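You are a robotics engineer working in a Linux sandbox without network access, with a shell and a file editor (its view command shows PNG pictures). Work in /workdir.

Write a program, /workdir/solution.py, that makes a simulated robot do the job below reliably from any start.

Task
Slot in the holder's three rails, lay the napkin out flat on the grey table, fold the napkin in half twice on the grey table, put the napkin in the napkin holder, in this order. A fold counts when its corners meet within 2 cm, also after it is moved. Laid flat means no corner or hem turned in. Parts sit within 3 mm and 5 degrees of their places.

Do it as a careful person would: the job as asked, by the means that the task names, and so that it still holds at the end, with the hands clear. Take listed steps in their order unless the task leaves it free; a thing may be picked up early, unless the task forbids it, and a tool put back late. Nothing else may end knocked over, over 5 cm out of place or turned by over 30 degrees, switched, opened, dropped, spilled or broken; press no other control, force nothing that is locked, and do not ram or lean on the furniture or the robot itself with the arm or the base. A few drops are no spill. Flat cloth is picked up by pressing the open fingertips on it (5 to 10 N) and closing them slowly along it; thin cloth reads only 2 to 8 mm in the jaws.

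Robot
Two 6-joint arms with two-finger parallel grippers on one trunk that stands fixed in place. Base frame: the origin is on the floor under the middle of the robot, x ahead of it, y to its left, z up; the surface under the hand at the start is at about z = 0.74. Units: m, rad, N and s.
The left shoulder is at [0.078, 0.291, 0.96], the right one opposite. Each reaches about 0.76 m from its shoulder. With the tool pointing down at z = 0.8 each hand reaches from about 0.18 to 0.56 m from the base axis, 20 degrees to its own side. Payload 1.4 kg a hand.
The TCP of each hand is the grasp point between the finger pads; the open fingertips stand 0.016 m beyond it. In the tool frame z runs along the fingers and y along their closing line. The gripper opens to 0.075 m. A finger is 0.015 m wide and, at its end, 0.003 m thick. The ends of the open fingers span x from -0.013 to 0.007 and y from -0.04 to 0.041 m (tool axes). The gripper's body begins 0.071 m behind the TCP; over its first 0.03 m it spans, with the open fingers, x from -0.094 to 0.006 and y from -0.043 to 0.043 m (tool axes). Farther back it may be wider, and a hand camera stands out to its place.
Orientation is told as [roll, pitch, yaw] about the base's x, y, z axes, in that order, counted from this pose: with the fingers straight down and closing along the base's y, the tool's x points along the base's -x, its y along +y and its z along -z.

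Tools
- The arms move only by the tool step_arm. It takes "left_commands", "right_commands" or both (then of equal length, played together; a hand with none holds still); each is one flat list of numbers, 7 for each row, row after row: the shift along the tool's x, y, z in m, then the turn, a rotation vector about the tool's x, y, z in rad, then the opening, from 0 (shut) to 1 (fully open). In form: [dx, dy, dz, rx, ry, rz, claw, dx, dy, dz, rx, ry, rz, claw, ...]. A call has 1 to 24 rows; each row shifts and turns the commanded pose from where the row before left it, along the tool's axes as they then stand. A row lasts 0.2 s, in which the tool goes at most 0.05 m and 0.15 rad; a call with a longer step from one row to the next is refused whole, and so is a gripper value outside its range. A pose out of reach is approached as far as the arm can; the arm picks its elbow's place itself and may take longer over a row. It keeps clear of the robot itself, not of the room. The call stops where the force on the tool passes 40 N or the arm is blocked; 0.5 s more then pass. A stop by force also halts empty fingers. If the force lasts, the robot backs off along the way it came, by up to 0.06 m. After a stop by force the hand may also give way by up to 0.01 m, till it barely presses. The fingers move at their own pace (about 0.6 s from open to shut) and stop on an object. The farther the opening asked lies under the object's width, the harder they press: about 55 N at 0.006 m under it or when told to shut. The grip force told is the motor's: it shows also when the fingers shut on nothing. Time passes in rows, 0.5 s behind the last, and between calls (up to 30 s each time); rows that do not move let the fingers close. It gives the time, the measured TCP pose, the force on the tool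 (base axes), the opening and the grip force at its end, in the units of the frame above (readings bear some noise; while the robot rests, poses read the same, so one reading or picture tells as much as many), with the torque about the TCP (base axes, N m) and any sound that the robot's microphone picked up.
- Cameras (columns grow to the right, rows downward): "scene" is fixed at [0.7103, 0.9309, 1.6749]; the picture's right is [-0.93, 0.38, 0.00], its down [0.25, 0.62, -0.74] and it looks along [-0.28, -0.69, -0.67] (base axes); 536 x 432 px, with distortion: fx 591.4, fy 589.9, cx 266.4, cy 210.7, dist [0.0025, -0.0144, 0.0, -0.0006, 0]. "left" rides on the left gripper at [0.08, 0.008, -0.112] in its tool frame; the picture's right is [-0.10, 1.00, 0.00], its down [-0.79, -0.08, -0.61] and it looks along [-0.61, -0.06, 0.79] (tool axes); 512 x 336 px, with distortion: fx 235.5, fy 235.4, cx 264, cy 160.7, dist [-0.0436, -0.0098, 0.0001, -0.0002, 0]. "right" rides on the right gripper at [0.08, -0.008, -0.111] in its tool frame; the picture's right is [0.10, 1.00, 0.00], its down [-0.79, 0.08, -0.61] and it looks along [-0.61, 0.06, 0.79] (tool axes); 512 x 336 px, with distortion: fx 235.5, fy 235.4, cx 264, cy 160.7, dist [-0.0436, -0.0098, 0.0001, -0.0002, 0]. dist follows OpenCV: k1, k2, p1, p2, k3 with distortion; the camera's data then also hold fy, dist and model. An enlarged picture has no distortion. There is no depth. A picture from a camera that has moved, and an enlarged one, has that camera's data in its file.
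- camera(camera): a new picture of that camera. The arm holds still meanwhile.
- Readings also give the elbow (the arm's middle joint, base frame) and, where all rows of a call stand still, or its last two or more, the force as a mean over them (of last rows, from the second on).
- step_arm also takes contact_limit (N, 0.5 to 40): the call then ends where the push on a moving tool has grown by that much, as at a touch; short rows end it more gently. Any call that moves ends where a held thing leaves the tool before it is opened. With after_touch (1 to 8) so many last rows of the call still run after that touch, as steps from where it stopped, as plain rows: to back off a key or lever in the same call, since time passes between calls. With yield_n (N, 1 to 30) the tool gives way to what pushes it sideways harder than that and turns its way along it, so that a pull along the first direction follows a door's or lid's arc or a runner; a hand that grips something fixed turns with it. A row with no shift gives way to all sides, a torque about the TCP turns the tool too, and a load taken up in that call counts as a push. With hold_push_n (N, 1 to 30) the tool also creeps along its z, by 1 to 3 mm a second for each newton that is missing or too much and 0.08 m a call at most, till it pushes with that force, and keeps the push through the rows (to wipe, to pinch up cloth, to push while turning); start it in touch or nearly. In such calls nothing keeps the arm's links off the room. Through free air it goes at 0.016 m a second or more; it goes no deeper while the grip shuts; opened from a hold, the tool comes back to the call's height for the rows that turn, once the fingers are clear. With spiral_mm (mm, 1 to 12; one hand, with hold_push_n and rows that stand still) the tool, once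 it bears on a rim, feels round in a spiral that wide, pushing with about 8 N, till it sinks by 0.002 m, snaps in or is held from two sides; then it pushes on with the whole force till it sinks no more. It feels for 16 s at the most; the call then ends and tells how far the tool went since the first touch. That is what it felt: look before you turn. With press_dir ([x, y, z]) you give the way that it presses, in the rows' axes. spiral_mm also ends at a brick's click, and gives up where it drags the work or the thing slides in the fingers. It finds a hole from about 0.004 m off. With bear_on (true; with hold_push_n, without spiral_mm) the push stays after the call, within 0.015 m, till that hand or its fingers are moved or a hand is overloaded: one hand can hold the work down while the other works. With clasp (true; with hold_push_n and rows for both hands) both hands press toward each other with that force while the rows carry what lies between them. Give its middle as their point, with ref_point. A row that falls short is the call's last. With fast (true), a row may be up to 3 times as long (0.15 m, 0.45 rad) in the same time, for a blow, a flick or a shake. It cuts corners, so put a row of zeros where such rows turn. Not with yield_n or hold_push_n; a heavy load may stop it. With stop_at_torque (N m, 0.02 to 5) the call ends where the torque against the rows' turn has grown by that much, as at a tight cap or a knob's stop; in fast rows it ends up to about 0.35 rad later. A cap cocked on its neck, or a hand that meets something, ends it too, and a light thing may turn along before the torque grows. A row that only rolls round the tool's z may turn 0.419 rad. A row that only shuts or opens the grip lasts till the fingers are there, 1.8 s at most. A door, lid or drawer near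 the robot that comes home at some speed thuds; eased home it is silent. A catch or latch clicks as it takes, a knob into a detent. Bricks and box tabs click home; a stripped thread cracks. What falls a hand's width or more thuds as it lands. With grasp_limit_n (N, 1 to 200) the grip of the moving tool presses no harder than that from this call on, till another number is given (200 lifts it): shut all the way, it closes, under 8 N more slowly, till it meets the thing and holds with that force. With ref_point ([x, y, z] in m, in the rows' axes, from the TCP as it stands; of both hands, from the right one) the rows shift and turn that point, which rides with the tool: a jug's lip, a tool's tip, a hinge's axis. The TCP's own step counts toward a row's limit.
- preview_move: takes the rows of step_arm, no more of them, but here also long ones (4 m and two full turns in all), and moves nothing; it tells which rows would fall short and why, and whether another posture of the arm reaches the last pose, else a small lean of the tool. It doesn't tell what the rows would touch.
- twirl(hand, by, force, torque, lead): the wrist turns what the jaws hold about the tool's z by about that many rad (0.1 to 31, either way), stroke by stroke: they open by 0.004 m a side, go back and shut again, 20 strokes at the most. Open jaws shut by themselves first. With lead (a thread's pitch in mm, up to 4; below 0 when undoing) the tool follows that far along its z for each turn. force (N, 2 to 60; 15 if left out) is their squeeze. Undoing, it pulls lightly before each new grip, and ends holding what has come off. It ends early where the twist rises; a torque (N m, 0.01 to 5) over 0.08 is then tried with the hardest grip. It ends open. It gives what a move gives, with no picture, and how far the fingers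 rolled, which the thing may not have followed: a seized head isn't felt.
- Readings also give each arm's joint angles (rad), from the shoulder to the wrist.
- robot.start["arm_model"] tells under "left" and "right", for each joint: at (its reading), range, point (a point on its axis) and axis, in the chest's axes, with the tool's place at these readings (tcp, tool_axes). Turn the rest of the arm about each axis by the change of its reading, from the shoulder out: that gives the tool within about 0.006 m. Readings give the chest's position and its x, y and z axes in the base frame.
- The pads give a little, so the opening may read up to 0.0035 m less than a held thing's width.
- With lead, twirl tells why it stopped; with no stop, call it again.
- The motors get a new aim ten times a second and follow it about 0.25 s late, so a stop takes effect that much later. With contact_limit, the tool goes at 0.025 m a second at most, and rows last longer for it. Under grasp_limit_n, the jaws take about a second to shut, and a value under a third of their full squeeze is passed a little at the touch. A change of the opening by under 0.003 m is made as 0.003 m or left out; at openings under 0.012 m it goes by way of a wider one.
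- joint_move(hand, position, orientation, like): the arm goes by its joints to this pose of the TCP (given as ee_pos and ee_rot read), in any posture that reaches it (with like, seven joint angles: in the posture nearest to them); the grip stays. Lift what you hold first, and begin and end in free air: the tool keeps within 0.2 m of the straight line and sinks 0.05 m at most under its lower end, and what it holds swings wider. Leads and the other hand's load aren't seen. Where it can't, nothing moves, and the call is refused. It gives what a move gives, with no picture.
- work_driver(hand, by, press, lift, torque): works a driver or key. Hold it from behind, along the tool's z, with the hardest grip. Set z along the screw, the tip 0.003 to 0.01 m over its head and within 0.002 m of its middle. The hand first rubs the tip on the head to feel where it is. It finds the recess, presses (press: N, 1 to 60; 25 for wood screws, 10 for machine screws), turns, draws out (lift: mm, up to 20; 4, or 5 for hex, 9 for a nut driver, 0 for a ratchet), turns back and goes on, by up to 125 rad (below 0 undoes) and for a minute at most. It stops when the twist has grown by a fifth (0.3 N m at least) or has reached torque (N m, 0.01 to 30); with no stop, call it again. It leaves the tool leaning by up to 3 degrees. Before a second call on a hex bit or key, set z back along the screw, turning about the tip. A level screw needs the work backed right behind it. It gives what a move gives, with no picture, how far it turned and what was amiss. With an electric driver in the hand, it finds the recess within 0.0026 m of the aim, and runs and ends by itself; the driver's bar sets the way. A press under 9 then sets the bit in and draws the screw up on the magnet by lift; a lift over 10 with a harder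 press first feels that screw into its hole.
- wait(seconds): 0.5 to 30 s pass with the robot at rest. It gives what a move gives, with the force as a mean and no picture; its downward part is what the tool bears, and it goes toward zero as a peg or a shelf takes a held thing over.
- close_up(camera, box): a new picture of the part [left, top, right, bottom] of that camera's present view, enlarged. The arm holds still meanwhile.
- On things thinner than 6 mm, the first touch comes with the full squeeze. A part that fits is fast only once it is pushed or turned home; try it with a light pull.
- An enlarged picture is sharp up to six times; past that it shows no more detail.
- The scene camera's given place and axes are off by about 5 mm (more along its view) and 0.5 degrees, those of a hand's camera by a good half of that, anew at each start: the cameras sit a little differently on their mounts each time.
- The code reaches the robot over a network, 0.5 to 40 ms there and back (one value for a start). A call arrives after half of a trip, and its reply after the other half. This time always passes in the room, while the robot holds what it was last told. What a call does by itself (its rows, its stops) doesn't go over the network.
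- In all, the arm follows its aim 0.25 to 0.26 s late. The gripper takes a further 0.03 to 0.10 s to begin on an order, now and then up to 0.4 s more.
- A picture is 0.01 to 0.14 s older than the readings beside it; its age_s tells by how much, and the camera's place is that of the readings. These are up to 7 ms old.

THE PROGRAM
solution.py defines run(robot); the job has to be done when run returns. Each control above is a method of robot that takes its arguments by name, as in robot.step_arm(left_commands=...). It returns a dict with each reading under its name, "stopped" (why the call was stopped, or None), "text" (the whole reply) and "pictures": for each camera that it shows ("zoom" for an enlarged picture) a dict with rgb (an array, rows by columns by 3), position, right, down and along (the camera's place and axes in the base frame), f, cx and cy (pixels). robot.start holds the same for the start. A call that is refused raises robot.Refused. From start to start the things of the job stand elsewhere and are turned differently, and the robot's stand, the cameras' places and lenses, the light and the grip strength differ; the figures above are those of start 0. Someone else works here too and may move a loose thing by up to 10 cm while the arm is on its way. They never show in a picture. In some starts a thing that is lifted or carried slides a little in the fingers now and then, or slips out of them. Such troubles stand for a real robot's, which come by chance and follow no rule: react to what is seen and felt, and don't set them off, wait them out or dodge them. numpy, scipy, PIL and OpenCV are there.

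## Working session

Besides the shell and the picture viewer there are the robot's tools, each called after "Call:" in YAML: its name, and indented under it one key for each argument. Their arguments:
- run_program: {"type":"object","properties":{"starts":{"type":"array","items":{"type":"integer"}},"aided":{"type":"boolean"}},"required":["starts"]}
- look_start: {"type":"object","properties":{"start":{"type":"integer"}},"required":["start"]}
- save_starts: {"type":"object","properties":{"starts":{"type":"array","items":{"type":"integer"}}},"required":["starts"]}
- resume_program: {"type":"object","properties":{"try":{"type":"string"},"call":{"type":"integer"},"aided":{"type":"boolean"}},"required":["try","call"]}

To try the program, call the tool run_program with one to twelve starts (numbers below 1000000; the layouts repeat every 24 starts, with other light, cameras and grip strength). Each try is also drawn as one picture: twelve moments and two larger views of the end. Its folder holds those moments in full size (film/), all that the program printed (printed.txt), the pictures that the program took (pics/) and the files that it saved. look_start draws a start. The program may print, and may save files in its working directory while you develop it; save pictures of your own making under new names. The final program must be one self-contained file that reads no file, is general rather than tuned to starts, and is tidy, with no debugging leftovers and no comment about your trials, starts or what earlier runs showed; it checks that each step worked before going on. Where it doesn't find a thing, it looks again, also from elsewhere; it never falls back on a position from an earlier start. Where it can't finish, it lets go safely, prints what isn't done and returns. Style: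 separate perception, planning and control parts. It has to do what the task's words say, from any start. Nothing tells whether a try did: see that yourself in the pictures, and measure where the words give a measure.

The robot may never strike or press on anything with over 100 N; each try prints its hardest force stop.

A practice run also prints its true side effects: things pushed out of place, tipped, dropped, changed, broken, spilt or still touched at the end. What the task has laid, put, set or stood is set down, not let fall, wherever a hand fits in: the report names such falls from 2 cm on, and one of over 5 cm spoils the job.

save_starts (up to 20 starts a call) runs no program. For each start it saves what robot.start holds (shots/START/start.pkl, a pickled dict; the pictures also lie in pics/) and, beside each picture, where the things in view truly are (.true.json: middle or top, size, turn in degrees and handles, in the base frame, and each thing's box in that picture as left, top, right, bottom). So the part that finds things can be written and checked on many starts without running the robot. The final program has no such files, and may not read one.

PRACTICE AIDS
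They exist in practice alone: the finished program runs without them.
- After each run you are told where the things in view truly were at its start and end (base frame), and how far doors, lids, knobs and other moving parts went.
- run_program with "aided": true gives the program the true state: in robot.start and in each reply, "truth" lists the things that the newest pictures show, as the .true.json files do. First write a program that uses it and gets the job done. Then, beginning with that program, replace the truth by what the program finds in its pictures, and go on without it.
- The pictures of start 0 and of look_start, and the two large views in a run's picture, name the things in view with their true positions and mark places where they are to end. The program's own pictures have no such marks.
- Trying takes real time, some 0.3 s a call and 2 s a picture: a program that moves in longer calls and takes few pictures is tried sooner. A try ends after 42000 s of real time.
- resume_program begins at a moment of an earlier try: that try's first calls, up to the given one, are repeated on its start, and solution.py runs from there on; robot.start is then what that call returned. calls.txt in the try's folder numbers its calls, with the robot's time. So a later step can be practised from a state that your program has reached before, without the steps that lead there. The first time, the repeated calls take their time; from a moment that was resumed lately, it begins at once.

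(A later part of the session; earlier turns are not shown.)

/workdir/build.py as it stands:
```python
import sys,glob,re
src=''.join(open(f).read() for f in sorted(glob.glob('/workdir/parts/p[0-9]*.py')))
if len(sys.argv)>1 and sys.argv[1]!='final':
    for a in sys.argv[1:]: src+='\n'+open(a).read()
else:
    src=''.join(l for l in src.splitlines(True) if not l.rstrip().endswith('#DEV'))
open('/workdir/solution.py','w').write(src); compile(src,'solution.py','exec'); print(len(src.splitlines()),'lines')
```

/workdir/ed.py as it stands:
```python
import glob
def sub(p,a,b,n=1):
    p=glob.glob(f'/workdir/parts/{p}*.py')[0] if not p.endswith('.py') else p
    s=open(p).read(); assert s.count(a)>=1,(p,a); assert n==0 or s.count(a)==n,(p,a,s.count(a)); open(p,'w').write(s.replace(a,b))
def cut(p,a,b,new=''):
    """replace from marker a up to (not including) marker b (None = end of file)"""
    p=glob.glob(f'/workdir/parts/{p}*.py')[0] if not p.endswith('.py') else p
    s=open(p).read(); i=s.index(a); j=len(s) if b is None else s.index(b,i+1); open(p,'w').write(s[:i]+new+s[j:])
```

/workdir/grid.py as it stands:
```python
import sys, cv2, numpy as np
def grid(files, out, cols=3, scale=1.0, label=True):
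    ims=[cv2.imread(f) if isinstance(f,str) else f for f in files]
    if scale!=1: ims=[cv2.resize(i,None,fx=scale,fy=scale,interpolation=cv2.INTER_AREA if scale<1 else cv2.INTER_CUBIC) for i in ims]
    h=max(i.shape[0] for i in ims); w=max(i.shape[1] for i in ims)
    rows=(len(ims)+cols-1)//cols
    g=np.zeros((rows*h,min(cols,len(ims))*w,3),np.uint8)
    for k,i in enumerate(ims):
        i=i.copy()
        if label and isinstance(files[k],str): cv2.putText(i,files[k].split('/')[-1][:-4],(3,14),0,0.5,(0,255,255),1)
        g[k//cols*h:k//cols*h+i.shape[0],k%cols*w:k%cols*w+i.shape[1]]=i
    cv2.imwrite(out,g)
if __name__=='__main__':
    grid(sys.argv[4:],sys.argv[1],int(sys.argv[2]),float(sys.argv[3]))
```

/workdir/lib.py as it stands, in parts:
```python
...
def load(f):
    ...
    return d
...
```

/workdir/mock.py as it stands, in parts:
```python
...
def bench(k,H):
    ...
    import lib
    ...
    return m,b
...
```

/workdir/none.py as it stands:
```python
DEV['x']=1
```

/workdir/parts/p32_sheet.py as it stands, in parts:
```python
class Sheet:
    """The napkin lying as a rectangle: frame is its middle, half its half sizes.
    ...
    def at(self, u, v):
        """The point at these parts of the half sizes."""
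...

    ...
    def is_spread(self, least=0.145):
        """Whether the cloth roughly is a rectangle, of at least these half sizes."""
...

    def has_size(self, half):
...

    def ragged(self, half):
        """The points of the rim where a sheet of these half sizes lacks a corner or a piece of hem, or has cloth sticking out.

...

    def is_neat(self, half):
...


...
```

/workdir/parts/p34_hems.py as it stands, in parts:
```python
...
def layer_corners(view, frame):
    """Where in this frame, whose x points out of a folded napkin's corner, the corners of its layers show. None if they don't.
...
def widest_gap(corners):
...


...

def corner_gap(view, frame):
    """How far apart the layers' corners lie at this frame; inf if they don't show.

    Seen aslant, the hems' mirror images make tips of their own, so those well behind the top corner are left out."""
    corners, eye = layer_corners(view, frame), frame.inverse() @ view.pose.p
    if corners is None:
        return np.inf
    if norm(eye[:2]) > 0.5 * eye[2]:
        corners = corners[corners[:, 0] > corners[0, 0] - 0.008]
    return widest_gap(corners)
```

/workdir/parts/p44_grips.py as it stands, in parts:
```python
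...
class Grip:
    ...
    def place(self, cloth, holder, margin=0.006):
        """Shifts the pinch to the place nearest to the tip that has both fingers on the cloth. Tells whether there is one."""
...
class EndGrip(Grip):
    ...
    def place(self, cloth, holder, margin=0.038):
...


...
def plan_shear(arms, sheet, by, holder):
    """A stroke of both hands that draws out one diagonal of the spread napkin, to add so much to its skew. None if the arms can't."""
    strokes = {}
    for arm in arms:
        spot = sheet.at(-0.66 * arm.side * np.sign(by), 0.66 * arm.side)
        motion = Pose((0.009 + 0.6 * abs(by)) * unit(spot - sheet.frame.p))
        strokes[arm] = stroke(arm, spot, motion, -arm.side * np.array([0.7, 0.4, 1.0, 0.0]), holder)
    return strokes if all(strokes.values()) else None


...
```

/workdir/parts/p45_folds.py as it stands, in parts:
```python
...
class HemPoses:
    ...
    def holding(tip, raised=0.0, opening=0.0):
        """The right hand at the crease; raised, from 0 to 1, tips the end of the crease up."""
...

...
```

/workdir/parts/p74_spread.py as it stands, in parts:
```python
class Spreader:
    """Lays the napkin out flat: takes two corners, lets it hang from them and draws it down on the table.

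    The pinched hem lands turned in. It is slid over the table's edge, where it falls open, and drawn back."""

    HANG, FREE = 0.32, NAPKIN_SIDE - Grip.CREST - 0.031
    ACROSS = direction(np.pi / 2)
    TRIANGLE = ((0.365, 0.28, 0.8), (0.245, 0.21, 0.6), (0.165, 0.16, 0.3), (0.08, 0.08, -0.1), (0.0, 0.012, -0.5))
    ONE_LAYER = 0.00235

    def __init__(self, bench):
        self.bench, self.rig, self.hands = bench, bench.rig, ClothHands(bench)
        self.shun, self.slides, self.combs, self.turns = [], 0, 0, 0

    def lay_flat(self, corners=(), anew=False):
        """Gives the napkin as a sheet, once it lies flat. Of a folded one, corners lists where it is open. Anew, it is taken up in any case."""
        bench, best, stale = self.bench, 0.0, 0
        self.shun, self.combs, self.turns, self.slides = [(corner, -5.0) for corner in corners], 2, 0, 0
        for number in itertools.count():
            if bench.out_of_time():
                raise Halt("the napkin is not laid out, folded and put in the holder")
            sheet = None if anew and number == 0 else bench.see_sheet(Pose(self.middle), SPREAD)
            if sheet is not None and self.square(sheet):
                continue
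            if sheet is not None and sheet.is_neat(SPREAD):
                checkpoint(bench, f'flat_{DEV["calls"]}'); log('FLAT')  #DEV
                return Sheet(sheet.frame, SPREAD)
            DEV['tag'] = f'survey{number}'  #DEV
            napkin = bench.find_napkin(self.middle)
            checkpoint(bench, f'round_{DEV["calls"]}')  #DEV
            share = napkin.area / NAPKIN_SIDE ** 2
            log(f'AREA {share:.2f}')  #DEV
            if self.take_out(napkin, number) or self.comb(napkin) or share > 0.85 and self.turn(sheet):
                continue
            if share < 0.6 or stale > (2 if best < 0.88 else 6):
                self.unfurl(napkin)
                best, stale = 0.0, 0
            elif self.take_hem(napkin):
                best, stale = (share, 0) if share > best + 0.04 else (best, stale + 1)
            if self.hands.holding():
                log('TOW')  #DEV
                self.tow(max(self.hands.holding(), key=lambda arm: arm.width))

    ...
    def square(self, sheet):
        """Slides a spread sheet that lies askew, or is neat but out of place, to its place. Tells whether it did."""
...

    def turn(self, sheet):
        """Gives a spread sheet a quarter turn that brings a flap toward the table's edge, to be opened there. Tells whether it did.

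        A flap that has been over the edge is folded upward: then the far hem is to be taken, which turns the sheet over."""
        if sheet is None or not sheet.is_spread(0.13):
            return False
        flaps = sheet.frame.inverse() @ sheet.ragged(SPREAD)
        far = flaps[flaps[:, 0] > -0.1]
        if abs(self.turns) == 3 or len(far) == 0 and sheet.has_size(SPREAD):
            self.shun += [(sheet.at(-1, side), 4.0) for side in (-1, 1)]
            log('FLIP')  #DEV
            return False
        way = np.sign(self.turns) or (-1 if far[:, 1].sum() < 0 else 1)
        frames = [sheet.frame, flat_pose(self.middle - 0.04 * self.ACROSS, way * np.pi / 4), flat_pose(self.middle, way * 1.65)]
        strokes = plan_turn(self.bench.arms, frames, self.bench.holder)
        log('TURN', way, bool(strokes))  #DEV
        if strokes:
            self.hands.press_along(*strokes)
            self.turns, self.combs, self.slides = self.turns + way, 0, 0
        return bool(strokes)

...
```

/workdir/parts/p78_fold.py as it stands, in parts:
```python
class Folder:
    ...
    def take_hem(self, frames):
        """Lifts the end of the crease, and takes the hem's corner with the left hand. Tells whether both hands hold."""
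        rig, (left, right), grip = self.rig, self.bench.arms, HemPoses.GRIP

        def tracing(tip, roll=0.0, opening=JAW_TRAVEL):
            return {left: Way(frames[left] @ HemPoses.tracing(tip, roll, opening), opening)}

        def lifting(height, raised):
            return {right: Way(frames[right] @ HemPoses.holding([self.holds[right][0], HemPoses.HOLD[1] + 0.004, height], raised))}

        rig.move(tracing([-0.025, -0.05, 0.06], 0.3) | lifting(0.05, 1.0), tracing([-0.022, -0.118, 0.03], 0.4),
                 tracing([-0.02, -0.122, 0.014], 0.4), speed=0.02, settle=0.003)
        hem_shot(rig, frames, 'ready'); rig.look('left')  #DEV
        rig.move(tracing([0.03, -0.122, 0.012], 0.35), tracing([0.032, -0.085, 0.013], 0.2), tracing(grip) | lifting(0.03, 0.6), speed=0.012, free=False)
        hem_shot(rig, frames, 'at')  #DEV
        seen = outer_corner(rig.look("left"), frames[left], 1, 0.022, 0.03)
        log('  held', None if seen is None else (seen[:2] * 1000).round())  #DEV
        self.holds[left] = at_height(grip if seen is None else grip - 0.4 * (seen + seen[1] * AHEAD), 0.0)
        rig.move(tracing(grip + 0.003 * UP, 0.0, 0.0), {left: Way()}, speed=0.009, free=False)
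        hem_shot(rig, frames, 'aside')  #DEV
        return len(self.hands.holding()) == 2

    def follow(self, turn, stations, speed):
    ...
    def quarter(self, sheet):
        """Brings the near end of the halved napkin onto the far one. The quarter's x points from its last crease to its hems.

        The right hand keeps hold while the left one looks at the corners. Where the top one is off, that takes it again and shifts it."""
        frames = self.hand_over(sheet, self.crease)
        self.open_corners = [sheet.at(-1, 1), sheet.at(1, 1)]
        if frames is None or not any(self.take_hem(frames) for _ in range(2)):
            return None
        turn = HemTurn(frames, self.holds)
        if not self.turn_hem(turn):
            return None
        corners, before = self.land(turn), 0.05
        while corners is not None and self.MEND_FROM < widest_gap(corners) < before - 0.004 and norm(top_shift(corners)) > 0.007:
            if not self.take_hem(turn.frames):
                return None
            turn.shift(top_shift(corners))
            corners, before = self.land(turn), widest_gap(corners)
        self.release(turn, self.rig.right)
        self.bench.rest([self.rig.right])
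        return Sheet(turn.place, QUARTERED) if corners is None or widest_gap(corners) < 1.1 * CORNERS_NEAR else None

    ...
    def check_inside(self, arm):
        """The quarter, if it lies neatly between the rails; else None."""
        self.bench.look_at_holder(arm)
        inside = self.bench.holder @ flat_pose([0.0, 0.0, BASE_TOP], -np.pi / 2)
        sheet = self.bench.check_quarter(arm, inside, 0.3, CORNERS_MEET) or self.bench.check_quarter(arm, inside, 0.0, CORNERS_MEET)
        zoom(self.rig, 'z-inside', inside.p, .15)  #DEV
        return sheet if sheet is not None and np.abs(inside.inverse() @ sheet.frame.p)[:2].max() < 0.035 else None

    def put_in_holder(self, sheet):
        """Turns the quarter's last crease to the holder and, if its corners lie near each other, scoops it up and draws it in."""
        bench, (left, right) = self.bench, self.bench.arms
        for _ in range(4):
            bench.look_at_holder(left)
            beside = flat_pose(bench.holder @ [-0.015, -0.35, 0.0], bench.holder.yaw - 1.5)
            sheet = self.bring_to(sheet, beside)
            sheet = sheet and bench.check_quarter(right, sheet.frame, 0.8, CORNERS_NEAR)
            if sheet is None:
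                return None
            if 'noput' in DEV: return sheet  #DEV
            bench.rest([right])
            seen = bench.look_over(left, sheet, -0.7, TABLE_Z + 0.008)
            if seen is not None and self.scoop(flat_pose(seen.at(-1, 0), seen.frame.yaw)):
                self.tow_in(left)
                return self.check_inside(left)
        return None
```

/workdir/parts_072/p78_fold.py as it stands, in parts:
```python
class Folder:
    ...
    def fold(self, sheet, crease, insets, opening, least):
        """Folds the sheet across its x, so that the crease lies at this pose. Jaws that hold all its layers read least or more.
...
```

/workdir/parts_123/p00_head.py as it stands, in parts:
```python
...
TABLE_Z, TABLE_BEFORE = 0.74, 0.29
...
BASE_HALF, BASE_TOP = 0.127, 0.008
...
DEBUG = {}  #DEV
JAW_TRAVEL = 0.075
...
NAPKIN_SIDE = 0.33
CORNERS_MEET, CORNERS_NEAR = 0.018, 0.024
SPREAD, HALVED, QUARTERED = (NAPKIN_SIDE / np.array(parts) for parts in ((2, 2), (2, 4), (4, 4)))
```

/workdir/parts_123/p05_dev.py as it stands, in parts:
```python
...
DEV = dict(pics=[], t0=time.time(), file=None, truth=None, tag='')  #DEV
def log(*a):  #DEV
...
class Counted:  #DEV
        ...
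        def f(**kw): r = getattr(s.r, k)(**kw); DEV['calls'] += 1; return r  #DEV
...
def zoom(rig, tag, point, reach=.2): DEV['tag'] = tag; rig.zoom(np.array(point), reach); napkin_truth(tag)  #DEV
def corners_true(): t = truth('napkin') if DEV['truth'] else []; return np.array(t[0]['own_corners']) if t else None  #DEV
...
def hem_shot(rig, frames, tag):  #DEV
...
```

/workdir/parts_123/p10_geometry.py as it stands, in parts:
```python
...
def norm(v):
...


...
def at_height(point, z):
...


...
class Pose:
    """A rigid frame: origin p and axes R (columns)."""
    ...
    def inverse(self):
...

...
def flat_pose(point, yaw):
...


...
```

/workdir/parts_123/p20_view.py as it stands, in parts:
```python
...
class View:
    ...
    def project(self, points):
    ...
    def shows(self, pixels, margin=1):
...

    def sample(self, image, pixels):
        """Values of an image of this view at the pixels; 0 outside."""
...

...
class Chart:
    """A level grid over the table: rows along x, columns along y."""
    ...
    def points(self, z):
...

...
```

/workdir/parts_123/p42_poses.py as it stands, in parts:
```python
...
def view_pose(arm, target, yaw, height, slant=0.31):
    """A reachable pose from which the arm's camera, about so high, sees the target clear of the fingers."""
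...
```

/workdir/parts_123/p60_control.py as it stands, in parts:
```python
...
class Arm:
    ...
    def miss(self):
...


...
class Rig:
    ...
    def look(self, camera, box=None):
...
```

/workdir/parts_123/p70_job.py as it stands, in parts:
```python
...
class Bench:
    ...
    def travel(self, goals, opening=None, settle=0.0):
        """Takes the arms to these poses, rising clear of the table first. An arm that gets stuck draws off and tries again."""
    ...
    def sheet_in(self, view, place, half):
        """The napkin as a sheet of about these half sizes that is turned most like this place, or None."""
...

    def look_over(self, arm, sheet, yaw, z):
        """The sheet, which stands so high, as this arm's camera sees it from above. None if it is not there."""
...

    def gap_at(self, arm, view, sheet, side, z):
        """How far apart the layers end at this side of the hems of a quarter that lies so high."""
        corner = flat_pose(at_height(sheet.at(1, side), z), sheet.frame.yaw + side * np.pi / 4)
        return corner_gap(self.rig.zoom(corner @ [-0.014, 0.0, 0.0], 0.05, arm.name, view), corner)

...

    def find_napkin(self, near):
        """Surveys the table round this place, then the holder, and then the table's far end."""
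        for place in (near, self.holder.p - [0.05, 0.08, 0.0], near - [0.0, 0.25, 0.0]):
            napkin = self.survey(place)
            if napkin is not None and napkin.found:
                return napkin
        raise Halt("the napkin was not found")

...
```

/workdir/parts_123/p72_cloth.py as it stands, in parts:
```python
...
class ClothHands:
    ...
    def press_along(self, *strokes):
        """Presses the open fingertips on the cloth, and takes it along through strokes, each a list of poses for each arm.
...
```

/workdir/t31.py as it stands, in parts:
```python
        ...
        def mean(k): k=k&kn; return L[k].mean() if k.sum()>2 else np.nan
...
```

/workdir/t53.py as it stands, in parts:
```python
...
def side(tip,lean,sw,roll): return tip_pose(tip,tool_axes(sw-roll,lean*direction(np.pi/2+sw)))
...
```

View /workdir/view/a.png

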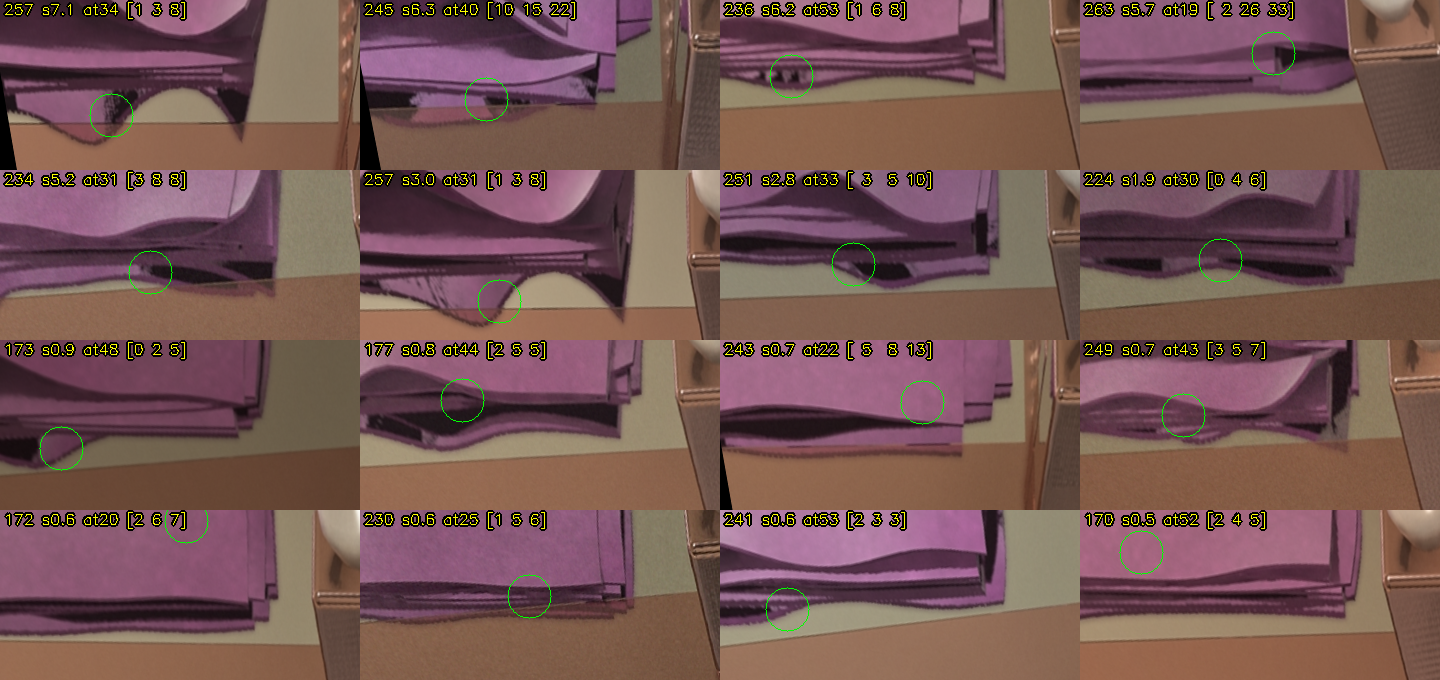

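```bash
cd /workdir && cat > e2.py <<'E'
from ed import *
cut('p34','def corner_gap(',None,'''def ends_short(view, frame):
    """Whether a lower layer ends too far short of the hems, seen from low down at the open side, which runs along this frame's x.

    The gaps between the layers taper off along that side. Only at a layer's end does a shadow stop all at once."""
    chart = Chart((-0.075, 0.0), (0.03, 0.015), 0.00025)
    pixels = view.project(frame @ chart.points(0.002))
    cloth = ndimage.binary_opening((view.sample(view.purple, pixels) > 0.14) & view.shows(pixels, 10), np.ones((5, 5)))
    shade = view.sample(np.log(view.rgb.sum(axis=2, dtype=np.float32) + 30), pixels)
    along, across = (ndimage.gaussian_filter(shade, 1.5, order=order) for order in ((1, 0), (0, 1)))
    steps = ndimage.uniform_filter((-along - 0.7 * np.abs(across)).clip(0) * np.roll(cloth, 5, axis=0), (6, 14), mode="constant")
    short = (np.nonzero(cloth)[0].max(initial=0) - np.arange(len(cloth))) * chart.cell
    DEBUG['step'] = steps[(short > CORNERS_MEET) & (short < 0.045)].max(initial=0)  #DEV
    return (steps[(short > CORNERS_MEET) & (short < 0.045)] > 0.03).any()
''')
cut('p70','    def gap_at(','    def find_napkin(','''    def view_corner(self, arm, sheet, part, yaw, height, slant):
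        """A picture of a quarter from this side, aimed so far toward its open corner. None if the arm can't take it."""
        pose = view_pose(arm, sheet.at(part, -part), yaw, height, slant)
        if pose is None:
            return None
        self.travel({arm: pose}, JAW_TRAVEL)
        DEV['tag'] = 'w-' + ('holder' if sheet.frame.p[2] > TABLE_Z + .004 else 'table') + ('-top' if slant < 1 else '-low')  #DEV
        return self.rig.look(arm.name)

    def measure_quarter(self, arm, place, yaw):
        """The quarter about this place and how far apart its corners lie, as seen from above. None unless it shows to lie neatly."""
        view = self.view_corner(arm, Sheet(place, QUARTERED), 0.6, yaw, 0.3, 0.3)
        sheet = view and self.sheet_in(view, place, QUARTERED)
        if sheet is None or not sheet.has_size(QUARTERED) or len(sheet.ragged(QUARTERED)):
            return None
        sheet = Sheet(Pose(at_height(sheet.frame.p, place.p[2]), sheet.frame.R), sheet.half)
        corner = flat_pose(sheet.at(1, -1), sheet.frame.yaw - np.pi / 4)
        DEV['tag'] = 's' + DEV['tag'][1:]  #DEV
        corners = layer_corners(self.rig.zoom(corner @ [-0.014, 0.0, 0.0], 0.05, arm.name, view), corner)
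        c = corners_true(); log('GAP', DEV['tag'][2:], 99 if corners is None else round(1000 * widest_gap(corners)), 'true', 0 if c is None else round(1000 * widest_gap(c)))  #DEV
        return None if corners is None else (sheet, widest_gap(corners))

    def check_quarter(self, arm, place, yaws, within):
        """The quarter about this place, if it lies neatly and its corners meet within so much; else None.

        The hand looks toward these yaws in turn, till it has measured that."""
        for yaw in yaws:
            measured = self.measure_quarter(arm, place, yaw)
            if measured is not None:
                return measured[0] if measured[1] < within else None
        return None

    def hides_corner(self, arm, sheet):
        """Whether a quarter's upper layers hide a corner that lies too far back."""
        view = self.view_corner(arm, sheet, 0.87, sheet.frame.yaw + np.pi / 2, 0.17, 1.2)
        corner = Pose(sheet.at(1, -1), sheet.frame.R)
        DEV['tag'] = 's' + DEV['tag'][1:]  #DEV
        return view is not None and ends_short(self.rig.zoom(corner @ [-0.02, 0.0, 0.0], 0.045, arm.name, view), corner)

''')
sub('p78','''        sheet = self.bench.check_quarter(arm, inside, 0.3, CORNERS_MEET) or self.bench.check_quarter(arm, inside, 0.0, CORNERS_MEET)
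        zoom(self.rig, 'z-inside', inside.p, .15)  #DEV
        return sheet if sheet is not None and np.abs(inside.inverse() @ sheet.frame.p)[:2].max() < 0.035 else None
''','''        zoom(self.rig, 'z-inside', inside.p, .15)  #DEV
        sheet = self.bench.check_quarter(arm, inside, (0.3, 0.0), CORNERS_MEET)
        if sheet is None or np.abs(inside.inverse() @ sheet.frame.p)[:2].max() > 0.035 or self.bench.hides_corner(arm, sheet):
            log('STEP', DEBUG.pop('step', None))  #DEV
            return None
        log('STEP', DEBUG.pop('step', None))  #DEV
        return sheet
''')
sub('p78','bench.check_quarter(right, sheet.frame, 0.8, CORNERS_NEAR)','bench.check_quarter(right, sheet.frame, (0.8, 0.3), CORNERS_NEAR)')
sub('p78','seen = bench.look_over(left, sheet, -0.7, TABLE_Z + 0.008)','seen = bench.look_over(left, Sheet(sheet.frame, QUARTERED), -0.7, TABLE_Z + 0.008)')
sub('p78','''Tells whether both hands hold."""
        rig, (left, right), grip''','''Tells whether both hands hold both layers."""
        rig, (left, right), grip''')
sub('p78','''        hem_shot(rig, frames, 'aside')  #DEV
        return len(self.hands.holding()) == 2
''','''        hem_shot(rig, frames, 'aside')  #DEV
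        return len(self.hands.holding()) == 2 and left.width > right.width - 0.00015
''')
sub('p44','(0.009 + 0.6 * abs(by))','(0.009 + 0.7 * abs(by))')
sub('p74','''            if sheet is not None and self.square(sheet):
                continue
''','''            if sheet is not None and (self.square(sheet) or self.true_up(sheet)):
                continue
''')
sub('p74','''    def turn(self, sheet):''','''    def true_up(self, sheet):
        """Draws a spread sheet's weave straight, where it is so far awry that the corners would miss. Tells whether it did.

        The skew that it aims at makes up for the outer layer's longer way round the second fold."""
        by = np.clip(self.SKEW - sheet.skew, -0.02, 0.02)
        if abs(by) < 0.006 or self.pulls > 1 or not sheet.is_spread(0.157) or np.nanmax(sheet.faults) > 0.018:
            return False
        strokes = plan_shear(self.bench.arms, sheet, by, self.bench.holder)
        log('SHEAR', round(sheet.skew * 1000), bool(strokes), sheet.is_neat(SPREAD))  #DEV
        if strokes:
            self.hands.press_along(strokes)
            self.pulls += 1
        return bool(strokes)

    def turn(self, sheet):''')
sub('p74','    ONE_LAYER = 0.00235\n','    ONE_LAYER, SKEW = 0.00235, 0.005\n')
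sub('p74','self.shun, self.slides, self.combs, self.turns = [], 0, 0, 0','self.shun, self.slides, self.combs, self.turns, self.pulls = [], 0, 0, 0, 0')
sub('p74','''        self.shun, self.combs, self.turns, self.slides = [(corner, -5.0) for corner in corners], 2, 0, 0''','''        self.shun, self.combs, self.turns, self.slides, self.pulls = [(corner, -5.0) for corner in corners], 2, 0, 0, 0''')
sub('p74','''            napkin = bench.find_napkin(self.middle)
''','''            napkin, self.pulls = bench.find_napkin(self.middle), 0
''')
sub('p74',"log('FLAT')","log('FLAT'); log('SKEW', round(sheet.skew * 1000))")
sub('p00','CORNERS_MEET, CORNERS_NEAR = 0.018, 0.024','CORNERS_MEET, CORNERS_NEAR = 0.0185, 0.021')
sub('p78','widest_gap(corners) < 1.1 * CORNERS_NEAR','widest_gap(corners) < 1.2 * CORNERS_NEAR')
E
python e2.py && python build.py none.py && cat > f14.py <<'E'
from lib import *
for run,n,where,kind,S,c in [i for i in pickle.load(open('low.pkl','rb')) if i[2:4]==('holder','low')]:
    v=load(f'{run}/rec/{n:03d}.pkl')['view']; sh=Sheet(flat_pose(at_height(S[0],TABLE_Z+BASE_TOP),S[1]),S[2]); f=flat_pose(sh.at(1,-1),S[1])
    if norm(c.mean(0)-f.p)>.08: f=flat_pose([c[:,0].min(),c[:,1].min(),.748],-np.pi/2)
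    r=ends_short(v,f); t=(f.inverse()@c)[:,0]; print(run[-3:],int(r),round(DEBUG['step']*100,1),round(np.ptp(t)*1000),end=' | ')
E
python f14.py; cat st.py
```

```text
3296 lines
127 0 0.4 7 | 146 0 0.3 4 | 148 0 0.3 10 | 153 0 0.1 5 | 155 0 0.3 15 | 154 0 0.5 14 | 156 0 0.0 22 | 160 0 0.5 32 | 161 0 0.4 7 | 162 0 0.3 16 | 162 0 0.5 5 | 164 0 0.3 16 | 165 1 7.4 24 | 170 0 0.3 5 | 172 0 0.4 7 | 173 0 0.3 5 | 175 0 0.3 4 | 177 0 0.8 5 | 224 0 0.5 6 | 230 0 0.5 6 | 234 0 0.4 8 | 236 0 0.5 8 | 241 0 0.4 3 | 243 0 0.7 13 | 245 1 9.7 22 | 249 0 0.7 7 | 251 0 0.7 10 | 257 0 0.2 8 | 257 0 0.2 8 | 263 1 6.4 33 | import sys,glob,re
for d in sorted(glob.glob('runs/'+sys.argv[1])):
    out=[]; real=''
    for l in open(d+'/log.txt'):
        if l.startswith('    t='): real=l.split()[1][5:]
        elif l.startswith('NAPKIN check'): out.append(' >'+re.search(r'open (\S+)',l)[1][1:]+' |')
        elif l.startswith('NAPKIN z-let'): out.append(' let'+re.search(r'open (\S+)',l)[1][1:])
        elif l.startswith('GRIPS'): out.append(' '+l.split()[-1].replace('away','A').replace('toward','T'))
        elif l.startswith(('TOW','SHORT','TAKE','FIX','SLIDE','COMB','FLAT')): out.append(' '+l.split()[0]+('@'+real)*l.startswith('FLAT'))
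        elif l.startswith(('CATCH','APEX')): out.append(' '+l[0].lower()+''.join(l.split()[1:2]))
        elif l.startswith('MEND '): out.append(' m'+l.split()[1])
        elif l.startswith('GAP '): out.append(' '+l.split()[1][0]+l.split()[2]+'/'+l.split()[-1])
        elif l.startswith('FOLD {'): out.append(' pinch'+'L'*('left' in l)+'R'*('right' in l))
        elif l.startswith(('FOLD1','FOLD2','PUT','DONE','HALT','FOLD no','ERROR','watchdog')): out.append(' '+re.sub(r'\.? +',' ',l.strip())[:50])
        elif 'TEXT' in l and 'left the tool' not in l:
            w=' !'+('body' if 'body' in l else 'other' if 'other arm' in l else 'blocked' if 'blocked' in l else 'force' if 'force' in l else 'sound' if 'sound' in l or 'thud' in l else 'joint')
            if out[-1:]!=[w]: out.append(w)
    print(d.split('start')[-1]+':',''.join(out),f'[{real}]')
```

```bash
cd /workdir && ls && cat st.py && wc -l parts/* && cat build.py
```

```text
an1.py
an10.py
an11.py
an12.py
an13.py
an14.py
an15.py
an16.py
an2.py
an3.py
an4.py
an5.py
an6.py
an7.py
an8.py
an9.py
av.py
big.py
build.py
coll.pkl
crop.py
ds.pkl
ds.py
ds1.log
ds1.pkl
ds2.pkl
ds3.pkl
dv.py
e.py
e1.py
e2.py
e3.py
ed.py
err.pkl
err2.pkl
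exp.py
exp_comb.py
exp_full.py
exp_turn.py
expc.py
f1.py
f10.py
f11.py
f12.py
f13.py
f14.py
f2.py
f3.py
f4.py
f5.py
f6.py
f7.py
f8.py
f9.py
f9b.py
fc.py
fl.sh
ft.py
fz.py
g1.py
gr.py
grid.py
gs.py
hm.py
hv.py
lg.sh
lib.py
low.pkl
ly.py
lying.pkl
mock.py
mock2.py
mt.py
none.py
parts
parts_039
parts_043
parts_049
parts_050
parts_061
parts_072
parts_076
parts_078
parts_082
parts_090
parts_094
parts_101
parts_102
parts_104
parts_110
parts_111
parts_113
parts_114
parts_117
parts_118
parts_122
parts_123
pics
pin.py
plan.py
pv.py
q1.py
q2.py
q3.py
q4.py
rt.py
runs
rv.py
sheet.py
shots
skew.pkl
solution.py
st.py
start0
sv.py
t1.py
t10.py
t11.py
t12.py
t13.py
t14.py
t15.py
t16.py
t17.py
t18.py
t19.py
t2.py
t20.py
t21.py
t22.py
t23.py
t24.py
t25.py
t26.py
t27.py
t28.py
t29.py
t3.py
t30.py
t31.py
t32.py
t33.py
t4.py
t40.py
t41.py
t42.py
t43.py
t44.py
t45.py
t46.py
t47.py
t48.py
t49.py
t5.py
t51.py
t52.py
t53.py
t54.py
t6.py
t60.py
t61.py
t62.py
t63.py
t64.py
t65.py
t66.py
t67.py
t68.py
t69.py
t7.py
t70.py
t71.py
t72.py
t73.py
t74.py
t75.py
t76.py
t77.py
t78.py
t79.py
t8.py
t80.py
t81.py
t82.py
t83.py
t84.py
t85.py
t86.py
t87.py
t88.py
t89.py
t9.py
t90.py
tl.sh
ua.py
ub.py
ul.py
uv.py
v.py
view
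zc.py
import sys,glob,re
for d in sorted(glob.glob('runs/'+sys.argv[1])):
    out=[]; real=''
    for l in open(d+'/log.txt'):
        if l.startswith('    t='): real=l.split()[1][5:]
        elif l.startswith('NAPKIN check'): out.append(' >'+re.search(r'open (\S+)',l)[1][1:]+' |')
        elif l.startswith('NAPKIN z-let'): out.append(' let'+re.search(r'open (\S+)',l)[1][1:])
        elif l.startswith('GRIPS'): out.append(' '+l.split()[-1].replace('away','A').replace('toward','T'))
        elif l.startswith(('TOW','SHORT','TAKE','FIX','SLIDE','COMB','FLAT')): out.append(' '+l.split()[0]+('@'+real)*l.startswith('FLAT'))
        elif l.startswith(('CATCH','APEX')): out.append(' '+l[0].lower()+''.join(l.split()[1:2]))
        elif l.startswith('MEND '): out.append(' m'+l.split()[1])
        elif l.startswith('GAP '): out.append(' '+l.split()[1][0]+l.split()[2]+'/'+l.split()[-1])
        elif l.startswith('FOLD {'): out.append(' pinch'+'L'*('left' in l)+'R'*('right' in l))
        elif l.startswith(('FOLD1','FOLD2','PUT','DONE','HALT','FOLD no','ERROR','watchdog')): out.append(' '+re.sub(r'\.? +',' ',l.strip())[:50])
        elif 'TEXT' in l and 'left the tool' not in l:
            w=' !'+('body' if 'body' in l else 'other' if 'other arm' in l else 'blocked' if 'blocked' in l else 'force' if 'force' in l else 'sound' if 'sound' in l or 'thud' in l else 'joint')
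            if out[-1:]!=[w]: out.append(w)
    print(d.split('start')[-1]+':',''.join(out),f'[{real}]')
    18 parts/base0.py
    93 parts/dev.py
    37 parts/p00_head.py
    66 parts/p05_dev.py
    95 parts/p10_geometry.py
   192 parts/p20_view.py
   103 parts/p22_holder.py
    93 parts/p24_calibration.py
   116 parts/p26_rails.py
   114 parts/p30_napkin.py
    90 parts/p32_sheet.py
    71 parts/p34_hems.py
   108 parts/p40_kin.py
   132 parts/p42_poses.py
   304 parts/p44_grips.py
   126 parts/p45_folds.py
   103 parts/p46_slots.py
   246 parts/p60_control.py
   221 parts/p70_job.py
   158 parts/p72_cloth.py
   295 parts/p74_spread.py
   244 parts/p76_rails.py
   334 parts/p78_fold.py
    46 parts/p90_run.py
  3405 total
import sys,glob,re
src=''.join(open(f).read() for f in sorted(glob.glob('/workdir/parts/p[0-9]*.py')))
if len(sys.argv)>1 and sys.argv[1]!='final':
    for a in sys.argv[1:]: src+='\n'+open(a).read()
else:
    src=''.join(l for l in src.splitlines(True) if not l.rstrip().endswith('#DEV'))
open('/workdir/solution.py','w').write(src); compile(src,'solution.py','exec'); print(len(src.splitlines()),'lines')
```

```bash
cd /workdir && cat parts/p90* && cat parts/p00*
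```

```text
# =============================================================================
# The job: from start to end
# =============================================================================

def stow_napkin(bench):
    """Lays the napkin flat, folds it twice and puts it in the holder. Starts over, while there is time, where a step goes wrong."""
    spreader, folder, misses = Spreader(bench), Folder(bench), 0
    while True:
        sheet = folder.halve(spreader.lay_flat(folder.open_corners, anew=misses == 2))
        misses = 0 if sheet else misses % 2 + 1
        log('FOLD1', bool(sheet)); sheet and checkpoint(bench, f'half_{DEV["calls"]}')  #DEV
        sheet = sheet and folder.quarter(sheet)
        if not misses: log('FOLD2', bool(sheet)); checkpoint(bench, f'quarter_{DEV["calls"]}', frame=sheet and (sheet.frame.p, sheet.frame.R))  #DEV
        if sheet and folder.put_in_holder(sheet):
            return
        if sheet: log('PUT False')  #DEV
        folder.hands.put_down()


def stand_clear(bench):
    """Lowers what a hand still holds to the table, lets go of it, and takes both hands out of the way."""
    ClothHands(bench).put_down()
    bench.rest(bench.arms)


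def run(robot):
    robot = Counted(robot); DEV['limit'] = 4500; DEV['truth'] = robot.start.get('truth')  #DEV
    bench = Bench(robot)
    try:
        bench.find_holder()
        fitter = RailFitter(bench)
        fitter.fit_all()
        checkpoint(bench, 'rails')  #DEV
        stow_napkin(bench)
        if fitter.inspect(needed=1):
            raise Halt("a rail no longer shows in its slot")
        log('DONE')  #DEV
    except KeyboardInterrupt: return log('watchdog')  #DEV
    except (Halt, robot.Refused) as trouble:
        log('HALT', trouble)  #DEV
        print(f"Not done: {trouble}.")
    else:
        print("Done: the rails are slotted in and the folded napkin lies in the holder.")
    stand_clear(bench)
"""Builds the napkin holder, spreads the napkin, folds it twice and puts it in the holder."""

import copy
import itertools

import cv2
import numpy as np
from scipy import ndimage, signal
from scipy.spatial.transform import Rotation

HANDS = ("left", "right")
PATIENCE = 5000.0
TABLE_Z, TABLE_BEFORE = 0.74, 0.29
NEAREST_X = 0.21
STAND_FRONT, STAND_Z, STAND_HALF = 0.16, 0.82, 0.03

# The holder, measured from the middle of its underside.
BASE_HALF, BASE_TOP = 0.127, 0.008
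MIRROR_HALF = 0.104
POST_AT, POST_HALF, POST_TOP = 0.115, 0.010, 0.038
CHEEK_TOP = 0.0275
PEARL_Z, PEARL_RADIUS = 0.0445, 0.007
PEARLS = np.array([[x, y, PEARL_Z] for x in (-POST_AT, POST_AT) for y in (-POST_AT, POST_AT)])

RAIL_LENGTH, RAIL_WIDTH, RAIL_HEIGHT = 0.208, 0.012, 0.024
RAIL_HALF = np.array([RAIL_LENGTH, RAIL_WIDTH, RAIL_HEIGHT]) / 2
LYING_HALF = RAIL_HALF[[0, 2, 1]]
DEBUG = {}  #DEV

JAW_TRAVEL = 0.075
FINGERTIP = np.array([-0.003, 0.0, 0.016])
FINGER_SHAPE = ((0.005, 0, 0.016), (0.005, 0.003, 0.016), (-0.010, 0, 0.016), (0.015, 0.016, -0.05),
                (0.017, 0.019, -0.069), (-0.05, 0, -0.069), (0.0, 0.019, -0.075))

NAPKIN_SIDE = 0.33
CORNERS_MEET, CORNERS_NEAR = 0.0185, 0.021
SPREAD, HALVED, QUARTERED = (NAPKIN_SIDE / np.array(parts) for parts in ((2, 2), (2, 4), (4, 4)))
```

```bash
cd /workdir && grep -n "log(" parts/p7*.py parts/p3*.py parts/p4*.py | grep -i "shear\|skew\|step" ; cat parts/p05_dev.py; cp -r parts parts_126
```

```text
parts/p74_spread.py:28:                checkpoint(bench, f'flat_{DEV["calls"]}'); log('FLAT'); log('SKEW', round(sheet.skew * 1000))  #DEV
parts/p74_spread.py:97:        log('SHEAR', round(sheet.skew * 1000), bool(strokes), sheet.is_neat(SPREAD))  #DEV
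parts/p78_fold.py:313:            log('STEP', DEBUG.pop('step', None))  #DEV
parts/p78_fold.py:315:        log('STEP', DEBUG.pop('step', None))  #DEV
import sys, os, time, pickle  #DEV
np.set_printoptions(precision=4, suppress=True, linewidth=190)  #DEV
DEV = dict(pics=[], t0=time.time(), file=None, truth=None, tag='')  #DEV
def log(*a):  #DEV
    if DEV['file'] is None: DEV['file'] = open('log.txt', 'a', buffering=1) if '/runs/' in os.getcwd() else sys.stdout  #DEV
    print(*a, file=DEV['file'])  #DEV
def record(rig, camera, picture, reply, view):  #DEV
    watch()  #DEV
    DEV['truth'] = reply.get('truth', DEV['truth']); n = len(DEV['pics']); DEV['pics'].append(n)  #DEV
    os.makedirs('rec', exist_ok=True)  #DEV
    pic = dict(picture); pic['rgb'] = cv2.imencode('.png', picture['rgb'][..., ::-1])[1]  #DEV
    pickle.dump(dict(pic=pic, cam=camera, tag=DEV['tag'], grey=rig.grey[camera], truth=reply.get('truth'), fingers=np.packbits(view.hidden), cal=(view.pose.p, view.pose.R), tools={h: (a.pose.p, a.pose.R) for h, a in rig.arms.items()}, qs={h: a.q for h, a in rig.arms.items()}, lead={h: a.lead for h, a in rig.arms.items()}, lag={h: a.aim_q - a.q for h, a in rig.arms.items()}, r={k: v for k, v in rig.reply.items() if k not in ('pictures', 'text', 'truth')}), open(f'rec/{n:03d}.pkl', 'wb'))  #DEV
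    log(f'  pic {n} {camera} {DEV["tag"]}')  #DEV
def trace(rig, chunks):  #DEV
    watch()  #DEV
    for l in rig.reply['text'].splitlines():  #DEV
        if not l.startswith(('left_', 'right_', 'time_s', 'chest', 'left joints allow', 'right joints allow', 'truth', 'stops so far')): log('    TEXT', l[:300])  #DEV
    for a, c in chunks.items(): log(f"    t={rig.reply['time_s']:.1f} real={time.time()-DEV['t0']:.0f} {a.name[0]} n={len(c)} tip={(a.tip*1000).round(1)} miss={(a.miss*1000).round(1)} rot={np.degrees(rotvec(a.goal.R@a.pose.R.T)).round(1)} lag={((a.aim_q-a.q)*1000).round(0)} F={rig.reply[a.name+'_wrist_force']} w={a.width} gf={a.squeeze} {rig.reply['stopped'] or ''}")  #DEV
def truth(name): return [t for t in DEV['truth'] if t['name'] == name]  #DEV
def start_number(): return int(os.getcwd().split('start')[-1].split('_')[0])  #DEV
DEV['limit'] = 1500  #DEV
def watch():  #DEV
    if '/runs/' in os.getcwd() and time.time() - DEV['t0'] > DEV['limit']: raise KeyboardInterrupt('watchdog')  #DEV
class Counted:  #DEV
    def __init__(s, robot, n=0): s.r = robot; s.start = robot.start; s.Refused = robot.Refused; DEV['calls'] = n  #DEV
    def __getattr__(s, k):  #DEV
        def f(**kw): r = getattr(s.r, k)(**kw); DEV['calls'] += 1; return r  #DEV
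        return f  #DEV
def checkpoint(b, name, **extra):  #DEV
    c = b.calibration; d = dict(start=b.rig.robot.start, calls=DEV['calls'], state=c.state, spread=c.spread, reply={k: v for k, v in b.rig.reply.items() if k != 'pictures'}, slotted=[(p.p, p.R) for p in b.slotted], extra=extra, arms={h: {k: getattr(a, k) for k in ('aim_q', 'goal_q', 'lead', 'push', 'opening', 'motors')} for h, a in b.rig.arms.items()})  #DEV
    pickle.dump(d, open(f'ck_{name}.pkl', 'wb')); log('CHECKPOINT', name, 'call', DEV['calls'])  #DEV
def restore(cls, robot, file):  #DEV
    DEV['t0'] = time.time(); d = pickle.load(open(file, 'rb')); r = Counted(robot, d['calls']); r.start = d['start']; b = cls(r)  #DEV
    b.calibration = c = Calibration(b.arms, Pose()); c.state, c.spread = d['state'], d['spread']; b.rig.read(d['reply']); b.slotted = [Pose(*p) for p in d['slotted']]  #DEV
    for h, a in b.rig.arms.items():  #DEV
        a.__dict__.update(d['arms'][h]); a.calibrate(c.state[c.part[a]][:6], c.state[c.part[a]][6:])  #DEV
    return b, d['extra']  #DEV
def napkin_truth(tag=''):  #DEV
    for t in (truth('napkin') if DEV['truth'] else [])[:1]:  #DEV
        oc = np.array(t['own_corners']); log('NAPKIN', tag, 'open', t['lies_open'], 'top', t['top_z'], (oc * 1000).round().astype(int).tolist(), 'sides', (np.linalg.norm(oc - np.roll(oc, 1, 0), axis=1) * 1000).round())  #DEV
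def rail_truth(rail, holder):  #DEV
    if not DEV['truth']: return  #DEV
    H = [t for t in truth('napkin holder') if 'centre' in t]; R = truth('rhinestone rail')  #DEV
    if not H or not R: return log('    truth: none')  #DEV
    H = flat_pose(at_height(H[0]['centre'], TABLE_Z), np.radians(H[0]['yaw'] + 90)); mine = holder.inverse() @ rail  #DEV
    t = min(R, key=lambda t: norm(H.inverse() @ t['centre'] - mine.p))  #DEV
    log('    truth: rail', ((H.inverse() @ t['centre']) * 1000).round(), 'yaw', t['yaw'], 'tilt', t['tilt'], t['foot_top_z'], 'believed', (mine.p * 1000).round(1), round(np.degrees(mine.yaw), 1), 'holder', H.p[:2], round(np.degrees(H.yaw)))  #DEV
def rails_truth():  #DEV
    H = [t for t in truth('napkin holder') if 'centre' in t] if DEV['truth'] else []  #DEV
    if not H: return None  #DEV
    H = flat_pose(at_height(H[0]['centre'], TABLE_Z), np.radians(H[0]['yaw'] + 90))  #DEV
    return [((H.inverse() @ t['centre']) * 1000).round().astype(int).tolist() + [t['tilt']] for t in truth('rhinestone rail')]  #DEV
def zoom(rig, tag, point, reach=.2): DEV['tag'] = tag; rig.zoom(np.array(point), reach); napkin_truth(tag)  #DEV
def corners_true(): t = truth('napkin') if DEV['truth'] else []; return np.array(t[0]['own_corners']) if t else None  #DEV
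def fold_truth(tag):  #DEV
    c = corners_true()  #DEV
    if c is not None: log(tag, 'xy gaps', np.sort(np.linalg.norm(c[:, None, :2] - c[None, :, :2], axis=-1)[np.triu_indices(4, 1)] * 1000).round())  #DEV
def peep(rig, tag, arms):  #DEV
    if DEV.get('peep') or not arms: DEV['tag'] = tag; [rig.look(c) for c in [a.name for a in arms] or ['scene']]  #DEV
def corner_ids(grips):  #DEV
    c = corners_true(); d = [np.linalg.norm((c - g.corner.point)[:, :2], axis=1) for g in grips] if c is not None else []  #DEV
    return ''.join(str(e.argmin()) if e.min() < .03 else 'abcd'[e.argmin()] if e.min() < .07 else '-' for e in d)  #DEV
def hold_hem(grips): return all(grip.at_corner and abs(wrap(tool_yaw(grip.pose) - heading(grip.hem), np.pi)) < 0.4 for grip in grips)  #DEV
def hem_shot(rig, frames, tag):  #DEV
    f = frames[rig.left]; zoom(rig, 'z-' + tag, f @ [.1, -.08, .03], .16); DEV['tag'] = tag  #DEV
    if corners_true() is not None: log('HEM', tag, rig.left.width, rig.right.width, (f.inverse() @ np.array([*corners_true(), rig.left.tip, rig.right.tip]) * 1000).round().astype(int).tolist())  #DEV
```

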